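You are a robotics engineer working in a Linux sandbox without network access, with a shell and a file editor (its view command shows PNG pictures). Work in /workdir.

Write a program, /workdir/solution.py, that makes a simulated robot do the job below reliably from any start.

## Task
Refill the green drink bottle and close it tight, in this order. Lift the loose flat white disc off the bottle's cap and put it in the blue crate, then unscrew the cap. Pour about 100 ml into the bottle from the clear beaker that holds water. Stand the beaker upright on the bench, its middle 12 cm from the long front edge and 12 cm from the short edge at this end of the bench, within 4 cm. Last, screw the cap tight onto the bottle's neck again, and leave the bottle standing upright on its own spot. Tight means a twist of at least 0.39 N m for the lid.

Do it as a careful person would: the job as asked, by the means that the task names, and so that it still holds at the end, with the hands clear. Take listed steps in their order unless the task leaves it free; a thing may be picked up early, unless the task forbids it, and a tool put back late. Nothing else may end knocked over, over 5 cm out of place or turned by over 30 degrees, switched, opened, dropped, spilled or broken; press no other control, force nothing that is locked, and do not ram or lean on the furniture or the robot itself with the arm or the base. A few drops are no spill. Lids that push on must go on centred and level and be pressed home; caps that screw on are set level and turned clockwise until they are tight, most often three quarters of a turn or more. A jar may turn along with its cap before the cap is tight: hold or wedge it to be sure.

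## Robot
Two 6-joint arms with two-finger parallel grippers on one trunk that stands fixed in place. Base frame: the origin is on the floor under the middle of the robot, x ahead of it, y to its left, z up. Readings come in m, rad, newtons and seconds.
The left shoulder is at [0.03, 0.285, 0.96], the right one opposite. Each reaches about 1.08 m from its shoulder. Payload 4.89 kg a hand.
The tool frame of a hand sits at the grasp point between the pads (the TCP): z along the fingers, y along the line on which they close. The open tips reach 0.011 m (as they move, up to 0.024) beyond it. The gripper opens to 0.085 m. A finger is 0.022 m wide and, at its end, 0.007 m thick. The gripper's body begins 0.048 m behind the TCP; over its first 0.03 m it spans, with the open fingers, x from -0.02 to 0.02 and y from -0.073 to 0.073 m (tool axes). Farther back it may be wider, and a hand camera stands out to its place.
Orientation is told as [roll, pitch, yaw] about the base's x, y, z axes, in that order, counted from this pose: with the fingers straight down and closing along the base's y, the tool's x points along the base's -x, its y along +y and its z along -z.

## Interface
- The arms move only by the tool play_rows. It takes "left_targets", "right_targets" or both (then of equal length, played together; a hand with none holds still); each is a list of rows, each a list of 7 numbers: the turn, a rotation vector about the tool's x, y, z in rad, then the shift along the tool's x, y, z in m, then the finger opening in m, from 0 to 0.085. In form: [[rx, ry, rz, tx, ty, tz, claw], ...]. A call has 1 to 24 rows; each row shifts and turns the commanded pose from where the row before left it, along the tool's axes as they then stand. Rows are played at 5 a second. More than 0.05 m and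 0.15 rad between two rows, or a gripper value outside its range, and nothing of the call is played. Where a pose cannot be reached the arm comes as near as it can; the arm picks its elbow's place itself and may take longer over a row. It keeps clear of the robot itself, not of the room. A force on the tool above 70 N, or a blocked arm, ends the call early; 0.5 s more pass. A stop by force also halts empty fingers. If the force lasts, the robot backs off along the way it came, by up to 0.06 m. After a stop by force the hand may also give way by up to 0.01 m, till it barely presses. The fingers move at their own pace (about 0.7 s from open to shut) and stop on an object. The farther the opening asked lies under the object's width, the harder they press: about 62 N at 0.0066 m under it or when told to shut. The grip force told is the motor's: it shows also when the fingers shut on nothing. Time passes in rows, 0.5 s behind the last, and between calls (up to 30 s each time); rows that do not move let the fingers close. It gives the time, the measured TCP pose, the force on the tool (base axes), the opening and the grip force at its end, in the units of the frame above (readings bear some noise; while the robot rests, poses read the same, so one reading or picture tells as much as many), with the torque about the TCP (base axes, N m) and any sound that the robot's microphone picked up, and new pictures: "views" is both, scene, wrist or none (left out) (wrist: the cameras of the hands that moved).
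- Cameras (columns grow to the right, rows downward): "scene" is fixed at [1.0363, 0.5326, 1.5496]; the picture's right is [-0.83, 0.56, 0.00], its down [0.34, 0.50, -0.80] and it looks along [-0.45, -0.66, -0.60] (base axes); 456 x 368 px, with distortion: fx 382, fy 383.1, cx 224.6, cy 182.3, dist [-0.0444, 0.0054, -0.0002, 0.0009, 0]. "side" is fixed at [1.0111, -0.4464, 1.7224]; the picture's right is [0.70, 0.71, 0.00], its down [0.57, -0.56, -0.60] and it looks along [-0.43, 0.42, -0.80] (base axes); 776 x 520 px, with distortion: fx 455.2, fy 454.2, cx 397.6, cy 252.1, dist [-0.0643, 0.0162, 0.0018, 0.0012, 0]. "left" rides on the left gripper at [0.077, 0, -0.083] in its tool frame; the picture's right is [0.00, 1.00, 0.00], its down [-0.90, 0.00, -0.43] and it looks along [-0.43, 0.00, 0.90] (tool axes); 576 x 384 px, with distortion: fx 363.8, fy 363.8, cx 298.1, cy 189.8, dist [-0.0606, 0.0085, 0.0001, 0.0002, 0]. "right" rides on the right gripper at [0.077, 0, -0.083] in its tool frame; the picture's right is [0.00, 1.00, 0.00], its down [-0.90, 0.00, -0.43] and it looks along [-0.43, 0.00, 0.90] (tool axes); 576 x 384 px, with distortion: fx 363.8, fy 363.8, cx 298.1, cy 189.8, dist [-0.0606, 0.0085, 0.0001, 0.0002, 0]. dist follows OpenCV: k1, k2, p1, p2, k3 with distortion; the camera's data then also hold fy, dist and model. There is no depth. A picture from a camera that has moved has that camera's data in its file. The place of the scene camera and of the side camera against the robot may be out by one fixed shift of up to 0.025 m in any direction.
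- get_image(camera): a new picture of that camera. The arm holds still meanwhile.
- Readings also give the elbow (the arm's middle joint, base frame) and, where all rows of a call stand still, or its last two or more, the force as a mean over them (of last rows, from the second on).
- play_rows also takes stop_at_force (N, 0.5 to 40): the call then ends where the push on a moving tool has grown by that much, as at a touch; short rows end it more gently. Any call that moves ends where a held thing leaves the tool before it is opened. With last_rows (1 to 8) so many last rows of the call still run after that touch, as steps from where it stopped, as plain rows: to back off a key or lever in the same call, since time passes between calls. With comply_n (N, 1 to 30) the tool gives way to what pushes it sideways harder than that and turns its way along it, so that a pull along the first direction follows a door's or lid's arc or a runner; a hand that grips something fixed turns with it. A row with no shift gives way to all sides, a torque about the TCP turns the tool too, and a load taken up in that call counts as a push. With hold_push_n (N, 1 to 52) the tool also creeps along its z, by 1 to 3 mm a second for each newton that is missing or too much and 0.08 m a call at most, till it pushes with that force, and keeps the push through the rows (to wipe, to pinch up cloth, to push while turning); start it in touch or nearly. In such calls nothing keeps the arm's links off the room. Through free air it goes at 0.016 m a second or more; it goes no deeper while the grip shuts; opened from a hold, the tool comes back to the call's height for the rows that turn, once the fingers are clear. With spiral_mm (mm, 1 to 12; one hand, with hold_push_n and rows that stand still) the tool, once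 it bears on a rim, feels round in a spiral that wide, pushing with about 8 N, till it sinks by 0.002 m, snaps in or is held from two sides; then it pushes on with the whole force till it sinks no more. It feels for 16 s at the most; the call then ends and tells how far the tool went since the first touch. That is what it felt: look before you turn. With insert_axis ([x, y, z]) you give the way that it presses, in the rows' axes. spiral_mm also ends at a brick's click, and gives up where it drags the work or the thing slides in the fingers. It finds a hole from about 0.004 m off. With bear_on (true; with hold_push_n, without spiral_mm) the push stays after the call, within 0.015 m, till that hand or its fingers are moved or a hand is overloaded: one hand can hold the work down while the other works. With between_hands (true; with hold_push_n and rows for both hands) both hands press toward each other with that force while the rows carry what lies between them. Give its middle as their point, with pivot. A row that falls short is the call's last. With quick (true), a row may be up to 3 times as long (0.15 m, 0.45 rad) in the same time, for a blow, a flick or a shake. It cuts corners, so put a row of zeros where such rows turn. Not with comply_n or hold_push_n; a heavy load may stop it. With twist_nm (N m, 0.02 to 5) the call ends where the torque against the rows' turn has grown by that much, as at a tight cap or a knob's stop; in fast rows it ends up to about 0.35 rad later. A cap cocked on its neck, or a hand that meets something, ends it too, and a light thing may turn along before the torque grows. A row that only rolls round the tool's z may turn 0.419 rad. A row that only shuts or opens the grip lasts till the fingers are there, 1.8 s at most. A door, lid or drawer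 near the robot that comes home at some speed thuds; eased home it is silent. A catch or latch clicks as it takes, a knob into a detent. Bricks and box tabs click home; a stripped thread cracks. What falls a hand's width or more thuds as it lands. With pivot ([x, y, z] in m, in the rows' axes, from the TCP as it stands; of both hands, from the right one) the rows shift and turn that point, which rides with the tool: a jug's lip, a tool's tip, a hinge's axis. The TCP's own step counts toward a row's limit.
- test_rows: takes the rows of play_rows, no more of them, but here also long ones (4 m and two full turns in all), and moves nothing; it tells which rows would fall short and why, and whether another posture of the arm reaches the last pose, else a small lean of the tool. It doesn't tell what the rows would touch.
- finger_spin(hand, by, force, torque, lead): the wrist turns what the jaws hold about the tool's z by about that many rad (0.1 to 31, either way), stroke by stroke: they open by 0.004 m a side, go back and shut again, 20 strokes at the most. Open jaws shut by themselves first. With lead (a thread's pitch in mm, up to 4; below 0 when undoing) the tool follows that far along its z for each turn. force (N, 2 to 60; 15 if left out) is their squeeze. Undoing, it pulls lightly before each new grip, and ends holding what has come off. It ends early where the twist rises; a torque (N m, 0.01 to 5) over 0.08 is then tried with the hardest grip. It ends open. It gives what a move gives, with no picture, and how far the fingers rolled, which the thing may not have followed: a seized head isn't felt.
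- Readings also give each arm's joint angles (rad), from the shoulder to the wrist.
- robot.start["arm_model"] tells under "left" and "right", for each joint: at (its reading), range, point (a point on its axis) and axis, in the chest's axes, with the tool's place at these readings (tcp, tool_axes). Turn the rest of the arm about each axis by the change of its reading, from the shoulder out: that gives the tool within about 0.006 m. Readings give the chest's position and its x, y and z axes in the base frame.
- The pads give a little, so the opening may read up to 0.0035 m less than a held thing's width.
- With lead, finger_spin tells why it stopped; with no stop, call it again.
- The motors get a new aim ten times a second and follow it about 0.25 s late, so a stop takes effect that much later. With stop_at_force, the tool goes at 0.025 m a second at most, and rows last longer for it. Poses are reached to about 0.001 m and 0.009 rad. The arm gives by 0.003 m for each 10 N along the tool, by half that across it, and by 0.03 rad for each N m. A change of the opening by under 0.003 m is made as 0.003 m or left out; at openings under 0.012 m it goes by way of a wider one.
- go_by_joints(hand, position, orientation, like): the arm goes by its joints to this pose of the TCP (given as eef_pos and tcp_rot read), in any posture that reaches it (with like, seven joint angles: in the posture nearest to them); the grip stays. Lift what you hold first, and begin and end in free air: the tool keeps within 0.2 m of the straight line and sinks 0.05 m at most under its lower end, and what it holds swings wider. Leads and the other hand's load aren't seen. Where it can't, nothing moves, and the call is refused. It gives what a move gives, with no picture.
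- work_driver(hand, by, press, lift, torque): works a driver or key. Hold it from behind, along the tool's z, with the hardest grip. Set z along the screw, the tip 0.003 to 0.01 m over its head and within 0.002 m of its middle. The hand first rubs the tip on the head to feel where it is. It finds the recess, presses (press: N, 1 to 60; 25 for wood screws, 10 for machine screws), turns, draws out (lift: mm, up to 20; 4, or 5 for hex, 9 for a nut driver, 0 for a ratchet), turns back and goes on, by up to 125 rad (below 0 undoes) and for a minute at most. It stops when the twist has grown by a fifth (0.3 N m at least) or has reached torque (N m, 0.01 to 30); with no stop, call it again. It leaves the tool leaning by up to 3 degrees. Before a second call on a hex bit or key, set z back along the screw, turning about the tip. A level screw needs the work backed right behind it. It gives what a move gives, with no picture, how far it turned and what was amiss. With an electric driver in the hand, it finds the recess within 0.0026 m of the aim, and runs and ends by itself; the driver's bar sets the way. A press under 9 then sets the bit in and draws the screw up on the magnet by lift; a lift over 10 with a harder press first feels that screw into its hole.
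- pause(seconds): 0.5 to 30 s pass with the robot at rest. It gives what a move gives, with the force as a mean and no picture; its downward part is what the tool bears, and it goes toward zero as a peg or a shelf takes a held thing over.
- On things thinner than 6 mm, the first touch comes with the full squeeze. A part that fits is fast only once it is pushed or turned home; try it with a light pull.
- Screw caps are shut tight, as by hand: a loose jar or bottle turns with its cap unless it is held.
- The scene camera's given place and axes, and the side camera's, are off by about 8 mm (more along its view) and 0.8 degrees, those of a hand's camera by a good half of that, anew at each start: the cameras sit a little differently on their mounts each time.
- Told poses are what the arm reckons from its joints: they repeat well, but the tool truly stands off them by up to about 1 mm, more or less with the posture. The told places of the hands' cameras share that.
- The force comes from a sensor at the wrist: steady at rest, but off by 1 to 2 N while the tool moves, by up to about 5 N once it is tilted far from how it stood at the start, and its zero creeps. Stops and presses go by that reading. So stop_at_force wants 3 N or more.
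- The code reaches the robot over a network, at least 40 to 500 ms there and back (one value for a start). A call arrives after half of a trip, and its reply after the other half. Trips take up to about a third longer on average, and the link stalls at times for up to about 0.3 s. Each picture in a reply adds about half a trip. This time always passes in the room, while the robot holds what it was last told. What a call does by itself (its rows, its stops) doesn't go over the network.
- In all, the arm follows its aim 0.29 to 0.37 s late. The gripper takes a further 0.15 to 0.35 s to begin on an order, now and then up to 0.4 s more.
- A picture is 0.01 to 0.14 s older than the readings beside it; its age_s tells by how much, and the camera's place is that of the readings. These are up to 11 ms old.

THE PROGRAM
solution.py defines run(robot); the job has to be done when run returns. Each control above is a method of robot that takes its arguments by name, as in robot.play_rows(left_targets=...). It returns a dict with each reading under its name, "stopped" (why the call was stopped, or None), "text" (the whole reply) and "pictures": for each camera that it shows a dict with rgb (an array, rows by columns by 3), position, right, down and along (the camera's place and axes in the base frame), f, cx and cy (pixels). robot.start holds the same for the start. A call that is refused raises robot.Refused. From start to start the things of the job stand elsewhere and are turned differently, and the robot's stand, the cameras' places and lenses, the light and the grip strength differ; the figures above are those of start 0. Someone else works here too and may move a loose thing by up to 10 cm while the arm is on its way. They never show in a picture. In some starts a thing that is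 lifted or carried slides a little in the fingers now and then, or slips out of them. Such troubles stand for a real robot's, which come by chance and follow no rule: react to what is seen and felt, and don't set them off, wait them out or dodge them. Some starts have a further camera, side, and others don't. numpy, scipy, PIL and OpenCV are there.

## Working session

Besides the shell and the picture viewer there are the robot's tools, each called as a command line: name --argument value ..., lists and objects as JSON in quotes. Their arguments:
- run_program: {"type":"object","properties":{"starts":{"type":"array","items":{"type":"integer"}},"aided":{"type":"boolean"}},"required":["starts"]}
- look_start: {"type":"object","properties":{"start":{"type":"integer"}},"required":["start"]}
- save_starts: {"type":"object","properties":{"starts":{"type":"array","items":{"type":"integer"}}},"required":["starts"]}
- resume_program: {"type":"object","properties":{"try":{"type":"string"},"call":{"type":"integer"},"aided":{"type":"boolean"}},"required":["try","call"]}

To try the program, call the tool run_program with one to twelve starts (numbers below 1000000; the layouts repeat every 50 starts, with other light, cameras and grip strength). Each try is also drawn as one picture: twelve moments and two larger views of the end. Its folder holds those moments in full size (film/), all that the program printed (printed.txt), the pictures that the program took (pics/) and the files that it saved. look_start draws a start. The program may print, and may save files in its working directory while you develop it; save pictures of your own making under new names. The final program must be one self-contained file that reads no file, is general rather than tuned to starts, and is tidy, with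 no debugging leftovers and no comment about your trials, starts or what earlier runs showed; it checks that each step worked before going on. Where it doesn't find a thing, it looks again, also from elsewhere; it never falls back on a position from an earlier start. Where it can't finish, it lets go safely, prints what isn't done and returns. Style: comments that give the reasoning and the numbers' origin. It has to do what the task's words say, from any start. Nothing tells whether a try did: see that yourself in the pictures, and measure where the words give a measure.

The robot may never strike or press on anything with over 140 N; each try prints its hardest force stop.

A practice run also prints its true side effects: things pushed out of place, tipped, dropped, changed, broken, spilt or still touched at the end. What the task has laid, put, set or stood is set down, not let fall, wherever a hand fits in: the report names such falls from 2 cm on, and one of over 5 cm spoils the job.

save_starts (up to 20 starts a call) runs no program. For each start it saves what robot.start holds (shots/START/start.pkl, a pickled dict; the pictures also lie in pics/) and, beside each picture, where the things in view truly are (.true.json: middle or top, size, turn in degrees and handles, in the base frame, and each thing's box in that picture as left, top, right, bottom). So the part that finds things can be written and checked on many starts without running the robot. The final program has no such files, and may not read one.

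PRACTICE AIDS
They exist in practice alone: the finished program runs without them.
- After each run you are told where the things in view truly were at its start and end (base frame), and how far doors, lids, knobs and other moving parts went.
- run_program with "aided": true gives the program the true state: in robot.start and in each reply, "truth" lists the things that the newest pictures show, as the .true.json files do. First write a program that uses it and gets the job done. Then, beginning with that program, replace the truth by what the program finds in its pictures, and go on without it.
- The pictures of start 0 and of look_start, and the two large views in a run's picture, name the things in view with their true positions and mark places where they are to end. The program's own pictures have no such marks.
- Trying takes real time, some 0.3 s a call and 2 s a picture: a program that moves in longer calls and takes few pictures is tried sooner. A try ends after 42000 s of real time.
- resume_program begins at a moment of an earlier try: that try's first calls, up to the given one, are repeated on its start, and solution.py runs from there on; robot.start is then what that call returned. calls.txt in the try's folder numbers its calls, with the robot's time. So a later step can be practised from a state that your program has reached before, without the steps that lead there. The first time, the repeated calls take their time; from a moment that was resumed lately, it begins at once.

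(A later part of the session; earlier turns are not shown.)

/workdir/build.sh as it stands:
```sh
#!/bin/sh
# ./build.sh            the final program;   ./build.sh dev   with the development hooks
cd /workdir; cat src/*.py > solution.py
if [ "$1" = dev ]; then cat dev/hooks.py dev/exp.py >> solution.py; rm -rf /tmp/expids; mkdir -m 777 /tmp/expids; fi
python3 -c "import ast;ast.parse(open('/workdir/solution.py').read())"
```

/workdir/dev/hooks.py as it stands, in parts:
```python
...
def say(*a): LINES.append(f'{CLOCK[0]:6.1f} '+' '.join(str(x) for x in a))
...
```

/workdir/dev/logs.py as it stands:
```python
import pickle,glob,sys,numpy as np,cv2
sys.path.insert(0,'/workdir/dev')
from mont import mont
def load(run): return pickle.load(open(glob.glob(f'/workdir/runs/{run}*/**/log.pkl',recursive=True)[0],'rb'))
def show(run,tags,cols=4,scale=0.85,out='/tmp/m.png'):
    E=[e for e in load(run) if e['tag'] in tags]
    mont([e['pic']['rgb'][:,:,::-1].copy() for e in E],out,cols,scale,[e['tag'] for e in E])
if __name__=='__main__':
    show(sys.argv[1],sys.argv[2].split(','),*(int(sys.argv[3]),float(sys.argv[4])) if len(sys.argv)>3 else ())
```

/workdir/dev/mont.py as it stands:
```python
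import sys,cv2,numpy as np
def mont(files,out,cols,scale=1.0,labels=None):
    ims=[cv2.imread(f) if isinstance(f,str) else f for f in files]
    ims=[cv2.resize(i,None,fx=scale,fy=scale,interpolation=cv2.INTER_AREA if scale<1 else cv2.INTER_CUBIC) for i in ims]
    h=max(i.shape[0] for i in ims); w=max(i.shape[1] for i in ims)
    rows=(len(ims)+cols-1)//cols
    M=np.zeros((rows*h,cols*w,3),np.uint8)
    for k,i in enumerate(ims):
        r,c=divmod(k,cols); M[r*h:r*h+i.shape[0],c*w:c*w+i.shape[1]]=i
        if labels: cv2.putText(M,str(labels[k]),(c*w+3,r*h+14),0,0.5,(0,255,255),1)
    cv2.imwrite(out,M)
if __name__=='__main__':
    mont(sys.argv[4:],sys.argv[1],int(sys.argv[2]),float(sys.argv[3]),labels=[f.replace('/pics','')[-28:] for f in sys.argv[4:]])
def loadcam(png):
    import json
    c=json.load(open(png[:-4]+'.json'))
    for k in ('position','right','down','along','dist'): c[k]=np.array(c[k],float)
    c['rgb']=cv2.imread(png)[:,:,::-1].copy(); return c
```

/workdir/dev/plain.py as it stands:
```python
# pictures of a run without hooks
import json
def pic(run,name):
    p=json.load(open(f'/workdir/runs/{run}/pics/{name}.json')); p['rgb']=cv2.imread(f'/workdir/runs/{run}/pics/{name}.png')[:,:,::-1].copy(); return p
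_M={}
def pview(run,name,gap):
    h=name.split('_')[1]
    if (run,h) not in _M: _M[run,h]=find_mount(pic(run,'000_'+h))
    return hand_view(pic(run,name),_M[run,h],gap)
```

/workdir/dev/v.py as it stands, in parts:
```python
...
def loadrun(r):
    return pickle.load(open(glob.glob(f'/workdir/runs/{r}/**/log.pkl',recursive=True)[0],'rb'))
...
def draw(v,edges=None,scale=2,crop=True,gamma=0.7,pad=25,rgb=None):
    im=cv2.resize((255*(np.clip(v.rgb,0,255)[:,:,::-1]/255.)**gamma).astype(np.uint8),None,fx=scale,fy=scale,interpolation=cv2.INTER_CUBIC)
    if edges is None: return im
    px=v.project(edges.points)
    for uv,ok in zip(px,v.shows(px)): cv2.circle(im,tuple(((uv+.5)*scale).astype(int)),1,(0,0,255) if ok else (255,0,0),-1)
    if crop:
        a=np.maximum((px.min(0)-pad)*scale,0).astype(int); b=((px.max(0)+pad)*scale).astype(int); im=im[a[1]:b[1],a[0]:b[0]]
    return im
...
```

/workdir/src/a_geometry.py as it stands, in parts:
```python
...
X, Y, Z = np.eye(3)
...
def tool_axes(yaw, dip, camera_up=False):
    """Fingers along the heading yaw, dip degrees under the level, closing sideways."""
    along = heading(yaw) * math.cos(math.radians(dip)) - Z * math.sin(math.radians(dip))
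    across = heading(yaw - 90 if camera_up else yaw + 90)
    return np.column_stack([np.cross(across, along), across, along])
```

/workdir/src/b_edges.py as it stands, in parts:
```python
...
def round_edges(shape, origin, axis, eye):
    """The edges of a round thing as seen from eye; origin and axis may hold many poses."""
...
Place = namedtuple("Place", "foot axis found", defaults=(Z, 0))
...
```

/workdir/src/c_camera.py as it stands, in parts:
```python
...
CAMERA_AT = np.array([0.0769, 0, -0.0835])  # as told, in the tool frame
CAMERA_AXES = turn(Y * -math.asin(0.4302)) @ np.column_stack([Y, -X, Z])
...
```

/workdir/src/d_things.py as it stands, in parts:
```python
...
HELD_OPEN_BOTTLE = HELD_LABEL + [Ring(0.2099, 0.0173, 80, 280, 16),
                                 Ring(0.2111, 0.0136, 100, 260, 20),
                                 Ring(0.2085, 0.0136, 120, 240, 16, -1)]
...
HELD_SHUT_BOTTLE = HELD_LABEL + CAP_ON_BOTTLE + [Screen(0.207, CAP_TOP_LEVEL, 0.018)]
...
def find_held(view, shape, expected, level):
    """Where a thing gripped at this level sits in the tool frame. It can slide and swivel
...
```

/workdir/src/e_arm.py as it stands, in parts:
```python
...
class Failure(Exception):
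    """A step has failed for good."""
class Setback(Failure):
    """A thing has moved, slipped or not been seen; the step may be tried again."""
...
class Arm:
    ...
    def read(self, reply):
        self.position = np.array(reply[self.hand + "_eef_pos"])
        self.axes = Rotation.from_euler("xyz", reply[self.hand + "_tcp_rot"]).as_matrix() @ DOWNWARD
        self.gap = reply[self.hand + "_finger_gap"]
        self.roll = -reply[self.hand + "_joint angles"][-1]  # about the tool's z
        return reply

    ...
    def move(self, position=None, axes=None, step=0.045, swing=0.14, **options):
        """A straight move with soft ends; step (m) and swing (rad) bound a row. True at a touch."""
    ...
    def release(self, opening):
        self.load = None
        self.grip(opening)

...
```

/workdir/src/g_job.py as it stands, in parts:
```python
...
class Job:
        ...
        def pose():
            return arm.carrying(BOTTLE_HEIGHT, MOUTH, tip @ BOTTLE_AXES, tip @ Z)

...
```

View /tmp/ends.png

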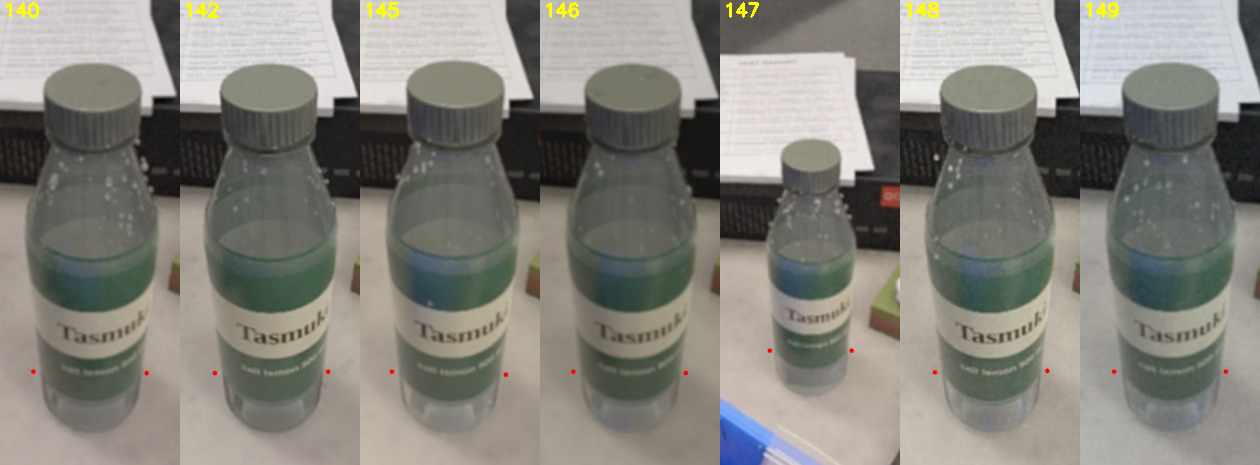

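run_program --starts '[147,235,236,239,208,241,244,222]'

```text
start 147: the program ran to its end; ended at 350 s after 189 calls; force stops 0; side effects: none; picture: runs/035_start147/film.png
truly, at the start (base frame, m): plastic lid middle [0.96, -0.064, 1.014], turned -90.0 degrees; sample crate middle [0.771, -0.075, 0.83], turned 180.0 degrees; drink bottle middle [0.96, -0.064, 0.892], turned -35.0 degrees; beaker middle [0.789, 0.235, 0.841], turned 116.0 degrees; lab bench middle [1.027, -1.565, 0.39], turned -90.0 degrees
truly, at the end (base frame, m): plastic lid middle [0.8, -0.018, 0.789], turned -117.0 degrees; sample crate middle [0.771, -0.075, 0.83], turned 180.0 degrees; drink bottle middle [0.961, -0.065, 0.892], turned -39.0 degrees; beaker middle [0.67, 0.198, 0.841], turned 115.0 degrees; lab bench middle [1.027, -1.565, 0.39], turned -90.0 degrees; lid middle [0.961, -0.065, 1.0], turned -3.0 degrees; sample bag middle [0.816, -0.158, 0.843], turned -90.0 degrees; sample bag middle [0.837, -0.15, 0.844], turned -90.0 degrees; sample bag middle [0.777, -0.151, 0.841], turned -90.0 degrees; sample bag middle [0.792, -0.164, 0.837], turned -90.0 degrees; sample bag middle [0.739, -0.162, 0.839], turned -90.0 degrees; sample bag middle [0.752, -0.157, 0.834], turned -90.0 degrees; sample bag middle [0.72, -0.149, 0.837], turned -90.0 degrees; silica gel packet middle [0.904, -0.362, 0.783], turned -84.0 degrees; test order form middle [0.824, -0.41, 0.78], its own corners [[0.794, -0.514, 0.78], [0.912, -0.473, 0.78], [0.854, -0.306, 0.78], [0.736, -0.347, 0.78]], 100% lying open; lid middle [1.102, -0.247, 0.86], turned -90.0 degrees

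start 235: the program ran to its end; ended at 327 s after 196 calls; force stops 0; side effects: none; picture: runs/035_start235/film.png
truly, at the start (base frame, m): plastic lid middle [0.91, -0.114, 1.014], turned -90.0 degrees; sample crate middle [0.659, -0.208, 0.83], turned -105.0 degrees; drink bottle middle [0.91, -0.114, 0.892], turned -35.0 degrees; beaker middle [0.766, 0.029, 0.841], turned -168.0 degrees; lab bench middle [0.977, -1.615, 0.39], turned -90.0 degrees
truly, at the end (base frame, m): plastic lid middle [0.61, -0.169, 0.789], turned -40.0 degrees; sample crate middle [0.659, -0.208, 0.83], turned -105.0 degrees; drink bottle middle [0.91, -0.115, 0.892], turned -37.0 degrees; beaker middle [0.619, 0.145, 0.841], turned -139.0 degrees; lab bench middle [0.977, -1.615, 0.39], turned -90.0 degrees; lid middle [0.91, -0.115, 1.0], turned -146.0 degrees; sample bag middle [0.736, -0.211, 0.845], turned -15.0 degrees; sample bag middle [0.751, -0.178, 0.848], turned -15.0 degrees; sample bag middle [0.738, -0.248, 0.842], turned -15.0 degrees; sample bag middle [0.751, -0.201, 0.841], turned -15.0 degrees; sample bag middle [0.736, -0.235, 0.837], turned -15.0 degrees; sample bag middle [0.749, -0.163, 0.845], turned -15.0 degrees; sample bag middle [0.721, -0.267, 0.836], turned -15.0 degrees; silica gel packet middle [0.854, -0.412, 0.783], turned -84.0 degrees; test order form middle [0.774, -0.46, 0.78], its own corners [[0.744, -0.564, 0.78], [0.862, -0.523, 0.78], [0.804, -0.356, 0.78], [0.686, -0.397, 0.78]], 100% lying open; lid middle [1.052, -0.297, 0.86], turned -90.0 degrees

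start 236: the program ran to its end; ended at 409 s after 232 calls; force stops 0; side effects: none; picture: runs/035_start236/film.png
truly, at the start (base frame, m): plastic lid middle [0.91, -0.065, 1.014], turned -90.0 degrees; sample crate middle [0.657, -0.124, 0.83], turned 128.0 degrees; drink bottle middle [0.91, -0.065, 0.892], turned -35.0 degrees; beaker middle [0.682, 0.155, 0.841], turned 100.0 degrees; lab bench middle [0.977, -1.565, 0.39], turned -90.0 degrees; sample bag middle [0.626, -0.216, 0.848], turned -142.0 degrees; sample bag middle [0.607, -0.201, 0.841], turned -142.0 degrees; sample bag middle [0.577, -0.163, 0.842], turned -142.0 degrees; sample bag middle [0.608, -0.183, 0.845], turned -142.0 degrees; sample bag middle [0.639, -0.223, 0.845], turned -142.0 degrees; sample bag middle [0.589, -0.169, 0.837], turned -142.0 degrees; sample bag middle [0.572, -0.138, 0.836], turned -142.0 degrees
truly, at the end (base frame, m): plastic lid middle [0.717, -0.108, 0.789], turned -169.0 degrees; sample crate middle [0.657, -0.124, 0.83], turned 128.0 degrees; drink bottle middle [0.91, -0.065, 0.892], turned -40.0 degrees; beaker middle [0.62, 0.197, 0.841], turned 95.0 degrees; lab bench middle [0.977, -1.565, 0.39], turned -90.0 degrees; lid middle [0.91, -0.065, 1.0], turned 132.0 degrees; sample bag middle [0.639, -0.223, 0.845], turned -142.0 degrees; sample bag middle [0.626, -0.215, 0.848], turned -142.0 degrees; sample bag middle [0.608, -0.183, 0.845], turned -142.0 degrees; sample bag middle [0.607, -0.201, 0.841], turned -142.0 degrees; sample bag middle [0.589, -0.169, 0.837], turned -142.0 degrees; sample bag middle [0.577, -0.163, 0.842], turned -142.0 degrees; sample bag middle [0.572, -0.138, 0.836], turned -142.0 degrees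; silica gel packet middle [0.854, -0.362, 0.783], turned -84.0 degrees; test order form middle [0.774, -0.41, 0.78], its own corners [[0.743, -0.514, 0.78], [0.862, -0.473, 0.78], [0.804, -0.307, 0.78], [0.686, -0.347, 0.78]], 100% lying open; lid middle [1.052, -0.247, 0.86], turned -90.0 degrees
Trying again: the bottle had slid in the fingers.

start 239: the program ran to its end; ended at 385 s after 184 calls; force stops 0; side effects: none; picture: runs/035_start239/film.png
truly, at the start (base frame, m): plastic lid middle [0.91, -0.115, 1.014], turned -90.0 degrees; sample crate middle [0.646, -0.125, 0.83], turned 152.0 degrees; drink bottle middle [0.91, -0.115, 0.892], turned -35.0 degrees; beaker middle [0.565, 0.218, 0.841], turned -72.0 degrees; lab bench middle [0.977, -1.615, 0.39], turned -90.0 degrees; sample bag middle [0.589, -0.193, 0.842], turned -118.0 degrees; sample bag middle [0.626, -0.199, 0.845], turned -118.0 degrees; sample bag middle [0.574, -0.172, 0.836], turned -118.0 degrees; sample bag middle [0.602, -0.194, 0.837], turned -118.0 degrees; sample bag middle [0.632, -0.216, 0.841], turned -118.0 degrees; sample bag middle [0.655, -0.221, 0.848], turned -118.0 degrees
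truly, at the end (base frame, m): plastic lid middle [0.7, -0.09, 0.789], turned -142.0 degrees; sample crate middle [0.646, -0.125, 0.83], turned 152.0 degrees; drink bottle middle [0.911, -0.113, 0.892], turned -36.0 degrees; beaker middle [0.618, 0.147, 0.841], turned -73.0 degrees; lab bench middle [0.977, -1.615, 0.39], turned -90.0 degrees; lid middle [0.911, -0.113, 1.0], turned -9.0 degrees; sample bag middle [0.67, -0.223, 0.845], turned -118.0 degrees; sample bag middle [0.655, -0.221, 0.848], turned -118.0 degrees; sample bag middle [0.632, -0.216, 0.841], turned -118.0 degrees; sample bag middle [0.626, -0.199, 0.845], turned -118.0 degrees; sample bag middle [0.602, -0.194, 0.837], turned -118.0 degrees; sample bag middle [0.589, -0.193, 0.842], turned -118.0 degrees; sample bag middle [0.574, -0.172, 0.836], turned -118.0 degrees; silica gel packet middle [0.854, -0.412, 0.783], turned -84.0 degrees; test order form middle [0.774, -0.46, 0.78], its own corners [[0.743, -0.564, 0.78], [0.862, -0.523, 0.78], [0.804, -0.357, 0.78], [0.686, -0.397, 0.78]], 100% lying open; lid middle [1.052, -0.297, 0.86], turned -90.0 degrees

start 208: the program ran to its end; ended at 345 s after 186 calls; force stops 0; side effects: none; picture: runs/035_start208/film.png
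truly, at the start (base frame, m): plastic lid middle [0.96, -0.065, 1.014], turned -90.0 degrees; sample crate middle [0.721, -0.171, 0.83], turned -99.0 degrees; drink bottle middle [0.96, -0.065, 0.892], turned -35.0 degrees; beaker middle [0.783, 0.193, 0.841], turned -162.0 degrees; lab bench middle [1.027, -1.565, 0.39], turned -90.0 degrees
truly, at the end (base frame, m): plastic lid middle [0.669, -0.136, 0.789], turned -35.0 degrees; sample crate middle [0.721, -0.171, 0.83], turned -99.0 degrees; drink bottle middle [0.962, -0.063, 0.892], turned -38.0 degrees; beaker middle [0.669, 0.196, 0.841], turned -161.0 degrees; lab bench middle [1.027, -1.565, 0.39], turned -90.0 degrees; lid middle [0.962, -0.063, 1.0], turned -11.0 degrees; sample bag middle [0.797, -0.168, 0.844], turned -9.0 degrees; sample bag middle [0.809, -0.132, 0.848], turned -9.0 degrees; sample bag middle [0.812, -0.155, 0.841], turned -9.0 degrees; sample bag middle [0.806, -0.117, 0.845], turned -9.0 degrees; sample bag middle [0.802, -0.212, 0.838], turned -9.0 degrees; sample bag middle [0.799, -0.198, 0.833], turned -9.0 degrees; sample bag middle [0.787, -0.234, 0.833], turned -9.0 degrees; silica gel packet middle [0.904, -0.362, 0.783], turned -84.0 degrees; test order form middle [0.824, -0.41, 0.78], its own corners [[0.793, -0.514, 0.78], [0.912, -0.473, 0.78], [0.854, -0.307, 0.78], [0.736, -0.347, 0.78]], 100% lying open; lid middle [1.102, -0.247, 0.86], turned -90.0 degrees

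start 241: the program ran to its end; ended at 345 s after 216 calls; force stops 0; side effects: none; picture: runs/035_start241/film.png
truly, at the start (base frame, m): plastic lid middle [0.91, -0.065, 1.014], turned -90.0 degrees; sample crate middle [0.671, -0.171, 0.83], turned -99.0 degrees; drink bottle middle [0.91, -0.065, 0.892], turned -35.0 degrees; beaker middle [0.874, 0.241, 0.841], turned 21.0 degrees; lab bench middle [0.977, -1.565, 0.39], turned -90.0 degrees
truly, at the end (base frame, m): plastic lid middle [0.616, -0.135, 0.789], turned -37.0 degrees; sample crate middle [0.671, -0.171, 0.83], turned -99.0 degrees; drink bottle middle [0.915, -0.059, 0.892], turned -39.0 degrees; beaker middle [0.618, 0.196, 0.841], turned 95.0 degrees; lab bench middle [0.977, -1.565, 0.39], turned -90.0 degrees; lid middle [0.915, -0.059, 1.0], turned -10.0 degrees; sample bag middle [0.759, -0.132, 0.848], turned -9.0 degrees; sample bag middle [0.745, -0.176, 0.84], turned -9.0 degrees; sample bag middle [0.76, -0.16, 0.838], turned -9.0 degrees; sample bag middle [0.755, -0.117, 0.845], turned -9.0 degrees; sample bag middle [0.751, -0.216, 0.838], turned -9.0 degrees; sample bag middle [0.747, -0.202, 0.833], turned -9.0 degrees; sample bag middle [0.737, -0.233, 0.837], turned -9.0 degrees; silica gel packet middle [0.854, -0.362, 0.783], turned -84.0 degrees; test order form middle [0.774, -0.41, 0.78], its own corners [[0.743, -0.514, 0.78], [0.862, -0.473, 0.78], [0.804, -0.307, 0.78], [0.686, -0.347, 0.78]], 100% lying open; lid middle [1.052, -0.247, 0.86], turned -90.0 degrees

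start 244: the program ran to its end; ended at 398 s after 192 calls; force stops 0; side effects: none; picture: runs/035_start244/film.png
truly, at the start (base frame, m): plastic lid middle [0.91, -0.115, 1.014], turned -90.0 degrees; sample crate middle [0.706, -0.171, 0.83], turned -168.0 degrees; drink bottle middle [0.91, -0.115, 0.892], turned -35.0 degrees; beaker middle [0.887, 0.183, 0.841], turned 85.0 degrees; lab bench middle [0.977, -1.615, 0.39], turned -90.0 degrees
truly, at the end (base frame, m): plastic lid middle [0.722, -0.11, 0.789], turned -102.0 degrees; sample crate middle [0.706, -0.171, 0.83], turned -168.0 degrees; drink bottle middle [0.911, -0.115, 0.892], turned -37.0 degrees; beaker middle [0.62, 0.148, 0.841], turned 176.0 degrees; lab bench middle [0.977, -1.615, 0.39], turned -90.0 degrees; lid middle [0.911, -0.115, 1.0], turned -41.0 degrees; sample bag middle [0.768, -0.241, 0.845], turned -78.0 degrees; sample bag middle [0.73, -0.243, 0.842], turned -78.0 degrees; sample bag middle [0.783, -0.232, 0.843], turned -78.0 degrees; sample bag middle [0.746, -0.252, 0.839], turned -78.0 degrees; sample bag middle [0.695, -0.262, 0.84], turned -78.0 degrees; sample bag middle [0.707, -0.254, 0.835], turned -78.0 degrees; sample bag middle [0.669, -0.255, 0.833], turned -78.0 degrees; silica gel packet middle [0.854, -0.412, 0.783], turned -84.0 degrees; test order form middle [0.774, -0.46, 0.78], its own corners [[0.743, -0.564, 0.78], [0.862, -0.523, 0.78], [0.804, -0.357, 0.78], [0.686, -0.397, 0.78]], 100% lying open; lid middle [1.052, -0.297, 0.86], turned -90.0 degrees

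start 222: the program ran to its end; ended at 355 s after 190 calls; force stops 0; side effects: none; picture: runs/035_start222/film.png
truly, at the start (base frame, m): plastic lid middle [0.96, -0.014, 1.014], turned -90.0 degrees; sample crate middle [0.656, -0.071, 0.83], turned -11.0 degrees; drink bottle middle [0.96, -0.014, 0.892], turned -35.0 degrees; beaker middle [0.793, 0.322, 0.841], turned -25.0 degrees; lab bench middle [1.027, -1.515, 0.39], turned -90.0 degrees
truly, at the end (base frame, m): plastic lid middle [0.672, -0.132, 0.789], turned -124.0 degrees; sample crate middle [0.656, -0.071, 0.83], turned -11.0 degrees; drink bottle middle [0.962, -0.018, 0.892], turned -38.0 degrees; beaker middle [0.667, 0.246, 0.841], turned -25.0 degrees; lab bench middle [1.027, -1.515, 0.39], turned -90.0 degrees; lid middle [0.962, -0.018, 1.0], turned -8.0 degrees; sample bag middle [0.711, -0.005, 0.836], turned 79.0 degrees; sample bag middle [0.691, 0.011, 0.842], turned 79.0 degrees; sample bag middle [0.678, 0.007, 0.837], turned 79.0 degrees; sample bag middle [0.654, 0.006, 0.845], turned 79.0 degrees; sample bag middle [0.643, 0.02, 0.841], turned 79.0 degrees; sample bag middle [0.62, 0.019, 0.848], turned 79.0 degrees; sample bag middle [0.605, 0.015, 0.845], turned 79.0 degrees; silica gel packet middle [0.904, -0.312, 0.783], turned -84.0 degrees; test order form middle [0.824, -0.36, 0.78], its own corners [[0.794, -0.464, 0.78], [0.912, -0.423, 0.78], [0.854, -0.256, 0.78], [0.736, -0.297, 0.78]], 100% lying open; lid middle [1.102, -0.197, 0.86], turned -90.0 degrees
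```

```bash
cd /workdir; python3 dev/check.py 035; ls runs/035_start241/film; ls runs/035_start241/pics | grep png | tr '\n' ' '
```

```text
035_start147 beaker ml [243, 143, 143, 143] gone 100 | printed: 
035_start208 beaker ml [242, 142, 142, 141] gone 101 | printed: 
035_start222 beaker ml [290, 195, 195, 194] gone 96 | printed: 
035_start235 beaker ml [310, 215, 215, 215] gone 95 | printed: 
035_start236 beaker ml [345, 248, 249, 249] gone 96 | printed: Trying again: the bottle had slid in the fingers.
035_start239 beaker ml [267, 169, 168, 167] gone 100 | printed: 
035_start241 beaker ml [318, 207, 207, 208] gone 110 | printed: 
035_start244 beaker ml [276, 177, 177, 177] gone 99 | printed: 
00_0s.png
01_18s.png
02_44s.png
03_64s.png
04_80s.png
05_106s.png
06_133s.png
07_168s.png
08_200s.png
09_239s.png
10_301s.png
11_345s.png
000_left.png 000_right.png 000_scene.png 000_side.png 002_right.png 006_left.png 008_left.png 012_right.png 014_right.png 017_right.png 027_right.png 039_right.png 044_right.png 046_right.png 049_right.png 062_right.png 065_right.png 066_right.png 069_left.png 098_left.png 102_left.png 112_left.png 121_left.png 123_left.png 129_left.png 138_left.png 141_right.png 146_left.png 160_left.png 161_left.png 164_left.png 172_left.png 176_left.png 178_left.png 180_left.png 192_right.png 195_right.png 197_left.png 199_left.png 223_right.png 231_right.png 234_right.png 237_right.png 240_right.png 243_right.png 251_right.png 
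```

View /workdir/runs/035_start241/film.png

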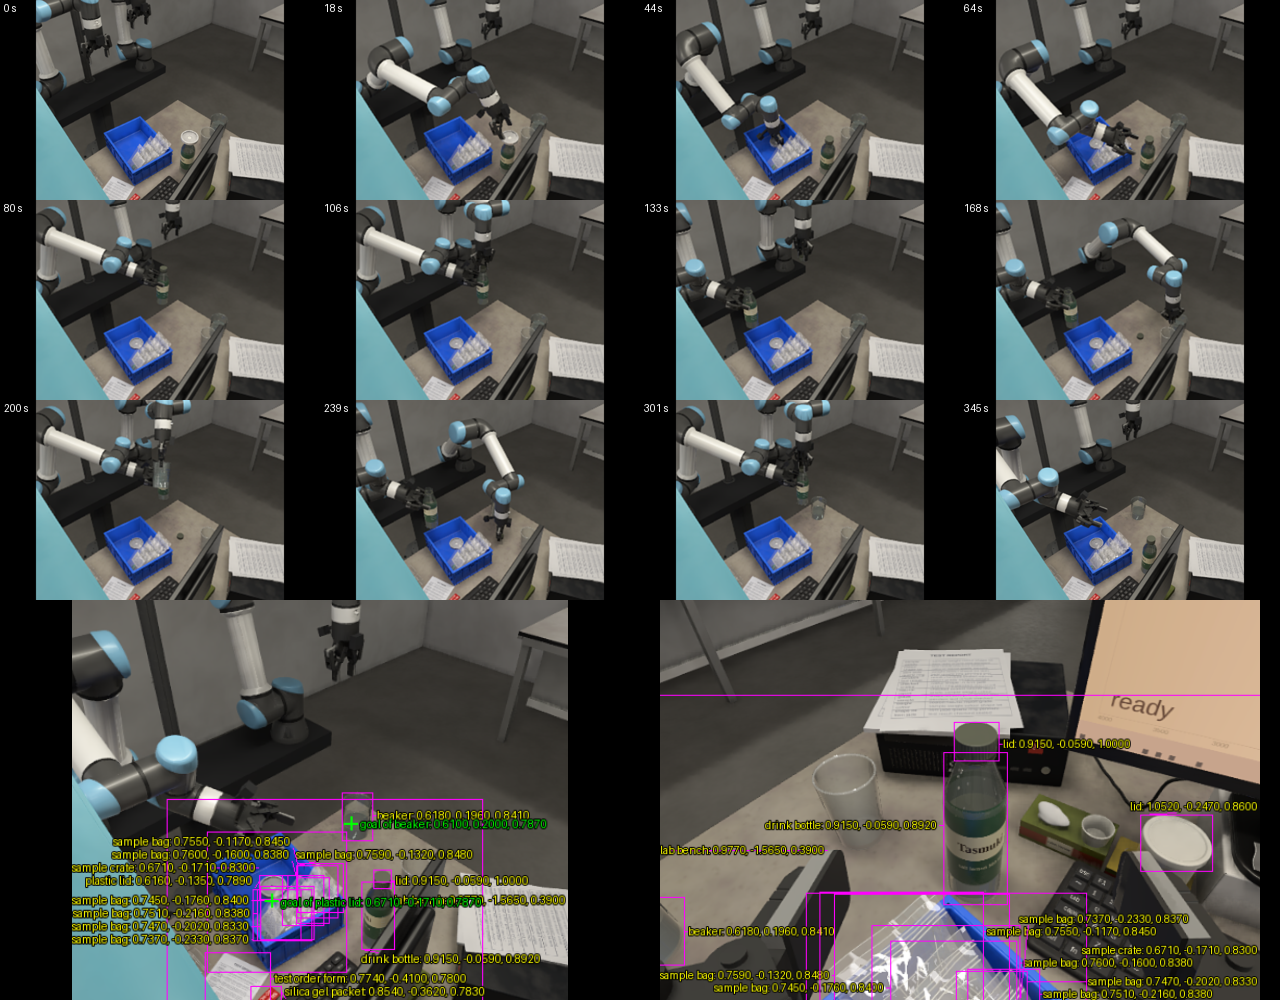

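```bash
cd /workdir; cat > /tmp/t.py <<'E'
exec(open('/workdir/dev/v.py').read()); exec(open('/workdir/dev/plain.py').read())
R='035_start241'
BA=tool_axes(35,18,True); along=BA[:,2]
held=Place((-0.142*Z+0.006*along)@BA, Z@BA)
ims=[]
for n,sh in [('062',1),('065',1),('141',0),('192',0),('195',0),('223',1),('231',1),('234',1),('237',1),('240',1),('243',1)]:
    sh=HELD_SHUT_BOTTLE if sh else HELD_OPEN_BOTTLE
    v=pview(R,n+'_right',0.055); held=p=find_held(v,sh,held,0.142)
    j=json.load(open(f'/workdir/runs/{R}/pics/{n}_right.json')); A=np.column_stack([j['right'],j['down'],j['along']])@CAMERA_AXES.T; t=np.array(j['position'])-A@CAMERA_AT
    print(n,'grip pt',(p.foot+0.142*p.axis)*1000,'lean',round(math.degrees(math.atan2(p.axis[2],p.axis[0])),1),round(math.degrees(p.axis[1]),1),round(p.found,2),'tcp',t*1000,'dip',round(math.degrees(math.asin(-A[2,2])),1),'foot',(t+A@p.foot)*1000)
    if n in('231','243'): ims.append(draw(v.in_tool,round_edges(sh,p.foot,p.axis,v.in_tool.position),scale=1,crop=False))
fs=sorted(glob.glob(f'/workdir/runs/{R}/film/*.png')); fr=[cv2.imread(fs[k]) for k in (0,4,10,11)]; print(fr[0].shape)
h,w=fr[0].shape[:2]
cr=[cv2.resize(f[int(h*.56):int(h*.93),int(w*.3):int(w*.6)],(288,288),interpolation=cv2.INTER_CUBIC) for f in fr]
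cv2.imwrite('/tmp/m.png',np.vstack([np.hstack(ims),np.hstack(cr)]))
E
python3 /tmp/t.py
```

```text
062 grip pt [0.2  0.05 7.1 ] lean -15.7 0.1 0.83 tcp [ 574.9    97.34 1068.46] dip 17.9 foot [575.81  98.44 924.58]
065 grip pt [0.32 0.12 7.06] lean -15.9 0.1 0.84 tcp [ 573.76   96.61 1069.01] dip 15.9 foot [579.38 100.55 925.39]
141 grip pt [0.37 0.02 7.01] lean -15.8 0.0 0.81 tcp [ 563.71  109.84 1071.26] dip 16.2 foot [550.29 137.64 930.89]
192 grip pt [-0.08 -0.06  6.71] lean -14.0 0.1 0.88 tcp [ 574.37   97.06 1068.54] dip 15.9 foot [575.56  98.15 924.69]
195 grip pt [-0.07 -0.02  6.71] lean -14.0 0.1 0.89 tcp [ 574.5    97.27 1068.53] dip 13.8 foot [580.33 101.19 924.86]
223 grip pt [-0.42 -0.05  7.23] lean -12.6 -0.1 0.82 tcp [ 574.19   97.2  1067.58] dip 13.8 foot [577.4   99.35 923.48]
231 grip pt [1.01 0.06 6.97] lean -14.4 -0.2 0.67 tcp [904.81 -65.45 959.28] dip 12.7 foot [913.82 -58.98 816.78]
234 grip pt [-0.51  0.11  7.24] lean -12.4 -0.2 0.71 tcp [904.97 -65.47 958.2 ] dip 14.3 foot [907.17 -64.42 814.  ]
237 grip pt [0.22 0.23 7.08] lean -13.4 -0.2 0.7 tcp [904.17 -65.65 958.86] dip 12.1 foot [912.14 -59.44 815.63]
240 grip pt [1.78 0.07 6.83] lean -15.3 -0.1 0.68 tcp [904.36 -65.96 958.2 ] dip 13.2 foot [914.44 -58.81 816.48]
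243 grip pt [-1.72  0.47  7.25] lean -10.8 -0.2 0.66 tcp [904.64 -64.61 956.5 ] dip 15.4 foot [900.86 -67.69 811.37]
(400, 640, 3)
```

View /tmp/m.png

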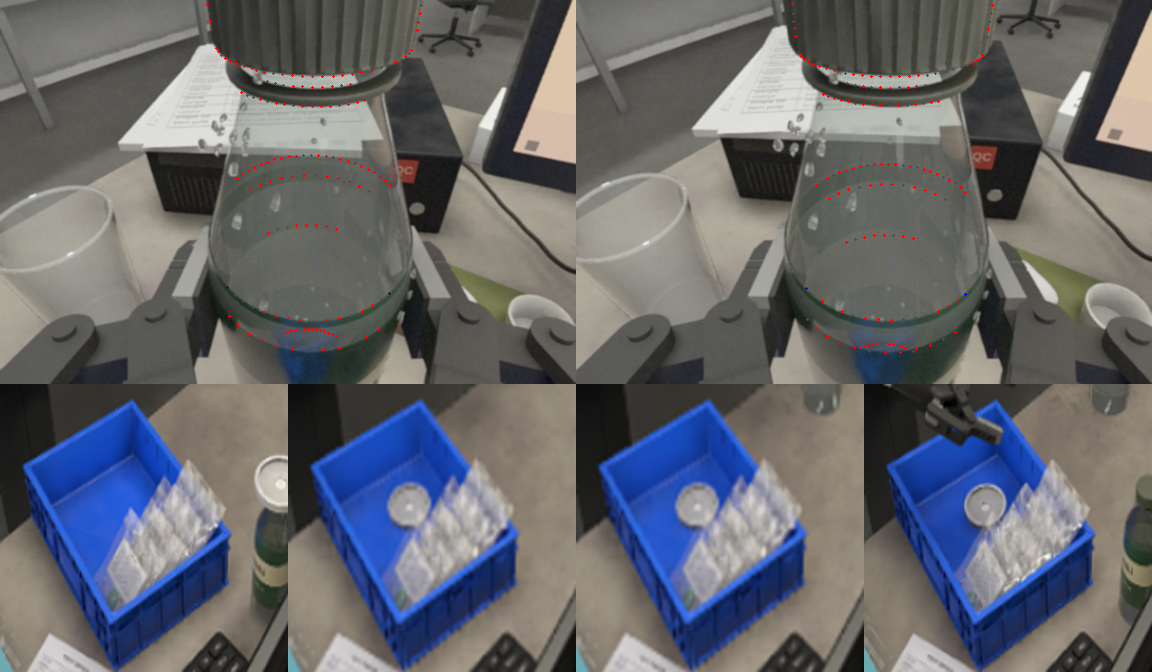

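```bash
cd /workdir; cat > /tmp/t.py <<'E'
exec(open('/workdir/dev/v.py').read())
from scipy.spatial.distance import cdist
for d in sorted(glob.glob('/workdir/runs/02[6-9]_*')+glob.glob('/workdir/runs/03[0-3]_*')):
    r=os.path.basename(d)
    try: L=loadrun(r)
    except Exception: continue
    ref=None; out=[]; top=0
    for e in L:
        B=[t for t in e['truth'] if t['name']=='sample bag' and t['centre'][2]>0.8]
        if not B: continue
        P=np.array([t['centre'] for t in B])
        if ref is None or (len(P)>len(ref) and not out and 'bottle' not in e['tag']):
            ref=P; b0=B[0]; continue
        if len(ref)<7: continue
        m=cdist(P,ref).min(1).max()*1000
        if m>top+1.5: out.append((e['tag'],round(m))); top=m
    print(r,out)
print(b0)
E
python3 /tmp/t.py | cut -c1-400
```

```text
026_start27 []
026_start9 []
027_start11 []
027_start23 []
027_start3 []
027_start31 []
027_start33 [('unscrew/present_bottle', 10)]
027_start35 []
027_start41 []
027_start43 []
027_start5 []
027_start6 []
027_start77 []
027_start9 []
028_start22 []
028_start27 []
029_start24 []
029_start25 []
029_start26 []
029_start28 []
029_start29 []
029_start30 []
029_start32 []
029_start34 []
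029_start36 []
029_start37 []
029_start38 []
029_start39 []
033_start34 []
033_start39 []
{'name': 'sample bag', 'centre': [0.589, -0.193, 0.842], 'size': [0.096, 0.146, 0.012], 'yaw': -118.0, 'tilt': 48, 'foot_top_z': [0.784, 0.901]}
```

```bash
cd /workdir; grep -H -E "Trying again|Stopped" runs/0{18,19,2*,3*}_*/printed.txt 2>/dev/null | sed 's/runs.//; s/.printed.txt//' | cut -c1-130; ls -d runs/0{18,19,2*,3*}_* | wc -l; cat dev/exp.py; grep -n -i -B6 -A8 "slipped" runs/027_start35/log.txt | cut -c1-200
```

```text
019_start0: 246.9 Trying again: the left arm can't reach [0.8 0.1 1.2].
019_start0: 248.9 Trying again: the left arm can't reach [0.8 0.1 1.2].
019_start0: 251.0 Trying again: the left arm can't reach [0.8 0.1 1.2].
019_start4:  31.0 Trying again: the right arm can't reach [ 1.  -0.1  1.1].
019_start4:  32.2 Trying again: the right arm can't reach [ 1.  -0.1  1.1].
019_start4: 254.5 Trying again: the left arm can't reach [0.8 0.1 1.2].
019_start4: 255.5 Trying again: the left arm can't reach [0.8 0.1 1.2].
020_start11:  37.1 Stopped: the crate is nowhere to be seen.
020_start4:  39.5 Stopped: the crate is nowhere to be seen.
020_start5:  40.0 Stopped: the crate is nowhere to be seen.
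020_start7:  39.5 Stopped: the crate is nowhere to be seen.
020_start8:  38.8 Stopped: the crate is nowhere to be seen.
020_start9:  36.7 Stopped: the crate is nowhere to be seen.
021_start5:  61.5 Stopped: it found no way there; nothing moved.
021_start8: 144.4 Trying again: the left arm can't reach [0.8 0.  1.1].
021_start8: 145.4 Trying again: the left arm can't reach [0.8 0.  1.1].
021_start8: 146.5 Trying again: the left arm can't reach [0.8 0.  1.1].
021_start8: 147.5 Stopped: the left arm can't reach [0.8 0.  1.1].
023_start13: 139.2 Trying again: the left arm can't reach [0.8 0.2 1.1].
023_start13: 140.5 Trying again: the left arm can't reach [0.8 0.2 1.1].
023_start13: 141.8 Trying again: the left arm can't reach [0.8 0.2 1.1].
023_start13: 143.0 Stopped: the left arm can't reach [0.8 0.2 1.1].
023_start14: 166.2 Trying again: the left arm can't reach [0.8 0.3 1.1].
023_start14: 167.9 Trying again: the left arm can't reach [0.8 0.3 1.1].
023_start14: 169.5 Trying again: the left arm can't reach [0.8 0.3 1.1].
023_start14: 171.1 Stopped: the left arm can't reach [0.8 0.3 1.1].
023_start16: 161.8 Trying again: the left arm can't reach [0.8 0.3 1.1].
023_start16: 163.3 Trying again: the left arm can't reach [0.8 0.3 1.1].
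023_start16: 164.7 Trying again: the left arm can't reach [0.8 0.3 1.1].
023_start16: 166.1 Stopped: the left arm can't reach [0.8 0.3 1.1].
023_start18: 182.3 Trying again: the water isn't seen in the beaker.
023_start22:  78.3 Trying again: the right arm can't reach [ 1.  -0.   1.1].
023_start22:  90.8 Stopped: the bottle is nowhere to be seen.
023_start9: 135.1 Trying again: the left arm can't reach [0.8 0.1 1.1].
023_start9: 136.4 Trying again: the left arm can't reach [0.8 0.1 1.1].
023_start9: 137.6 Trying again: the left arm can't reach [0.8 0.1 1.1].
023_start9: 138.8 Stopped: the left arm can't reach [0.8 0.1 1.1].
024_start11: 138.3 Trying again: the left arm can't reach [0.8 0.1 1.1].
024_start11: 139.6 Trying again: the left arm can't reach [0.8 0.1 1.1].
024_start11: 140.8 Trying again: the left arm can't reach [0.8 0.1 1.1].
024_start11: 142.1 Stopped: the left arm can't reach [0.8 0.1 1.1].
024_start23: 152.3 Trying again: the left arm can't reach [0.7 0.  1.1].
024_start23: 154.9 Trying again: the left arm can't reach [0.7 0.  1.1].
024_start23: 157.7 Trying again: the left arm can't reach [0.7 0.  1.1].
024_start23: 160.3 Stopped: the left arm can't reach [0.7 0.  1.1].
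024_start27: 151.9 Trying again: the left arm can't reach [0.6 0.1 1.2].
024_start27: 157.3 Trying again: the left arm can't reach [0.6 0.1 1.2].
024_start27: 162.6 Trying again: the left arm can't reach [0.6 0.1 1.2].
024_start27: 167.8 Stopped: the left arm can't reach [0.6 0.1 1.2].
024_start3: 163.9 Trying again: the left arm can't reach [0.8 0.2 1.1].
024_start3: 165.6 Trying again: the left arm can't reach [0.8 0.2 1.1].
024_start3: 167.3 Trying again: the left arm can't reach [0.8 0.2 1.1].
024_start3: 168.9 Stopped: the left arm can't reach [0.8 0.2 1.1].
024_start31: 134.3 Trying again: the left arm can't reach [0.8 0.2 1.1].
024_start31: 136.6 Trying again: the left arm can't reach [0.8 0.2 1.1].
024_start31: 138.9 Trying again: the left arm can't reach [0.8 0.2 1.1].
024_start31: 141.4 Stopped: the left arm can't reach [0.8 0.2 1.1].
024_start33: 152.5 Trying again: the left arm can't reach [0.8 0.2 1.1].
024_start33: 155.3 Trying again: the left arm can't reach [0.8 0.2 1.1].
024_start33: 158.0 Trying again: the left arm can't reach [0.8 0.2 1.1].
024_start33: 160.7 Stopped: the left arm can't reach [0.8 0.2 1.1].
024_start35: 135.0 Trying again: the left arm can't reach [0.8 0.2 1.1].
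024_start35: 137.3 Trying again: the left arm can't reach [0.8 0.2 1.1].
024_start35: 139.9 Trying again: the left arm can't reach [0.8 0.2 1.1].
024_start35: 142.2 Stopped: the left arm can't reach [0.8 0.2 1.1].
024_start41: 136.2 Trying again: the left arm can't reach [0.8 0.1 1.1].
024_start41: 137.4 Trying again: the left arm can't reach [0.8 0.1 1.1].
024_start41: 138.6 Trying again: the left arm can't reach [0.8 0.1 1.1].
024_start41: 139.8 Stopped: the left arm can't reach [0.8 0.1 1.1].
024_start43: 141.7 Trying again: the left arm can't reach [0.8 0.2 1.1].
024_start43: 144.1 Trying again: the left arm can't reach [0.8 0.2 1.1].
024_start43: 146.5 Trying again: the left arm can't reach [0.8 0.2 1.1].
024_start43: 149.0 Stopped: the left arm can't reach [0.8 0.2 1.1].
024_start5: 143.6 Trying again: the left arm can't reach [0.8 0.1 1.1].
024_start5: 144.9 Trying again: the left arm can't reach [0.8 0.1 1.1].
024_start5: 146.3 Trying again: the left arm can't reach [0.8 0.1 1.1].
024_start5: 147.6 Stopped: the left arm can't reach [0.8 0.1 1.1].
024_start6: 162.3 Trying again: the left arm can't reach [0.8 0.2 1.1].
024_start6: 163.9 Trying again: the left arm can't reach [0.8 0.2 1.1].
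024_start6: 165.4 Trying again: the left arm can't reach [0.8 0.2 1.1].
024_start6: 167.0 Stopped: the left arm can't reach [0.8 0.2 1.1].
024_start9: 137.0 Trying again: the left arm can't reach [0.8 0.1 1.1].
024_start9: 138.3 Trying again: the left arm can't reach [0.8 0.1 1.1].
024_start9: 139.5 Trying again: the left arm can't reach [0.8 0.1 1.1].
024_start9: 140.7 Stopped: the left arm can't reach [0.8 0.1 1.1].
026_start9: 151.1 Trying again: the cap hasn't met the bench where it should.
026_start9: 162.6 Trying again: the cap hasn't met the bench where it should.
026_start9: 174.2 Trying again: the cap hasn't met the bench where it should.
026_start9: 185.4 Stopped: the cap hasn't met the bench where it should.
027_start35: 138.2 Trying again: the cap has slipped out of the fingers.
027_start41: 173.3 Trying again: the beaker has slipped out of the fingers.
029_start34:  28.1 Stopped: the disc is nowhere to be seen.
029_start39: 344.0 Trying again: the cap binds on the neck.
029_start39: 368.3 Trying again: the cap binds on the neck.
029_start39: 391.8 Trying again: the cap binds on the neck.
033_start39: 371.2 Trying again: the bottle had slid in the fingers.
034_start147:Stopped: the upright bottle on its spot is nowhere to be seen.
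035_start236:Trying again: the bottle had slid in the fingers.
101
EXP=[]
17-  80.8    held unscrew/present_bottle bottle 0.89 moved [0.2 0.1 0.7] [0.  0.  0.1] err [-0.9  0.3 -0.4] tilt 0.2 0
18-  80.8    cap_lift -0.1
19-  84.3    find unscrew CAP_TOP [ 0.1 -0.1 -0.9] 0.9
20- 122.8    unscrew/<genexpr>/spin finger_spin {'hand': 'left', 'by': -12, 'force': 40, 'lead': -4} it has come off its thread and is still held p [ 581.5  100.6 1169.6] F [-0.7, 0.5, -0.3] M -0.01 -
21- 138.2    lay_cap play_rows {} stopped in row 13 (left hand): the held thing left the tool; p [ 768.3  206.5 1079.9] F [-0.6, 0.1, 0.8] M -0.01 
22- 138.2    SOUND heard: thud
23: 138.2 Trying again: the cap has slipped out of the fingers.
24- 139.8    SOUND heard: thud, thud
25- 145.2    find pour/pick_beaker/locate_beaker GLASS [890.   70.9 780. ] 0.99
26- 145.2    find pour/pick_beaker/locate_beaker BEAKER [ 0.9  0.  -0. ] 0.85
27- 149.2    find pour/pick_beaker BEAKER [ 0.2  0.1 -2.2] 0.76
28- 151.0    find pour/pick_beaker BEAKER [ 0.3  0.3 -2. ] 0.65
29- 158.7    held pour/pick_beaker/gauge beaker 0.75 moved [-0.2 -0.1 -0. ] [-0.2 -0.2 -0. ] err [ 0.2  0.5 -2. ] tilt 0.4 0
30- 168.5    held pour/pour_once beaker 0.78 moved [ 0.2 -0.2 -1.4] [ 0.2 -0.2 -0. ] err [ 0.1 -0.7 -0.5] tilt 24.8 25
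31- 174.6    held pour/pour_once/present_bottle bottle 0.79 moved [-0.3  0.2  0.4] [ 0.1 -0.2  0.3] err [-0.2 -0.5 -1. ] tilt 0.4 0
```

```bash
cd /workdir; cat > dev/exp.py <<'E'
EXP=[dict(FAULT='loose'),dict(FAULT='stop'),dict(FAULT='moved'),dict(FAULT='drop')]
FAULT=None; ONCE=set()
def once(k):
    if k in ONCE: return False
    ONCE.add(k); say('INJECT',k); return True
_cl2=cap_lift
def cap_lift(*a):
    r=_cl2(*a)
    if FAULT=='loose' and sys._getframe(1).f_code.co_name=='close_bottle' and once('loose'): return 0.003
    return r
_sd=set_down
def set_down(arm,foot,*a):
    if FAULT=='loose' and arm.load=='bottle' and once('beside'): foot=foot+[-0.01,0.03,0]
    return _sd(arm,foot,*a)
_st2=Job.stroke
def stroke(s,*a):
    if FAULT=='stop' and once('stop'): raise Failure('injected')
    return _st2(s,*a)
Job.stroke=stroke
_ci=close_in
def close_in(name,arm,shape,foot,*a,**k):
    if FAULT=='moved' and once(name): foot=foot+{'disc':[-.03,-.07,0],'bottle':[-.02,.06,0],'beaker':[-.05,.06,0],'cap':[.03,.04,0]}[name]
    return _ci(name,arm,shape,foot,*a,**k)
_settle=Arm.settle
def settle(s,pose,*a,**k):
    if FAULT=='drop' and s.load=='cap' and once('drop'):
        p,ax=pose(); s.move(p+[0,0,0.03],ax); s.release(0.055); raise Setback('the cap has slipped out of the fingers')
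    return _settle(s,pose,*a,**k)
Arm.settle=settle
E
./build.sh dev
```

```text
(no output)
```

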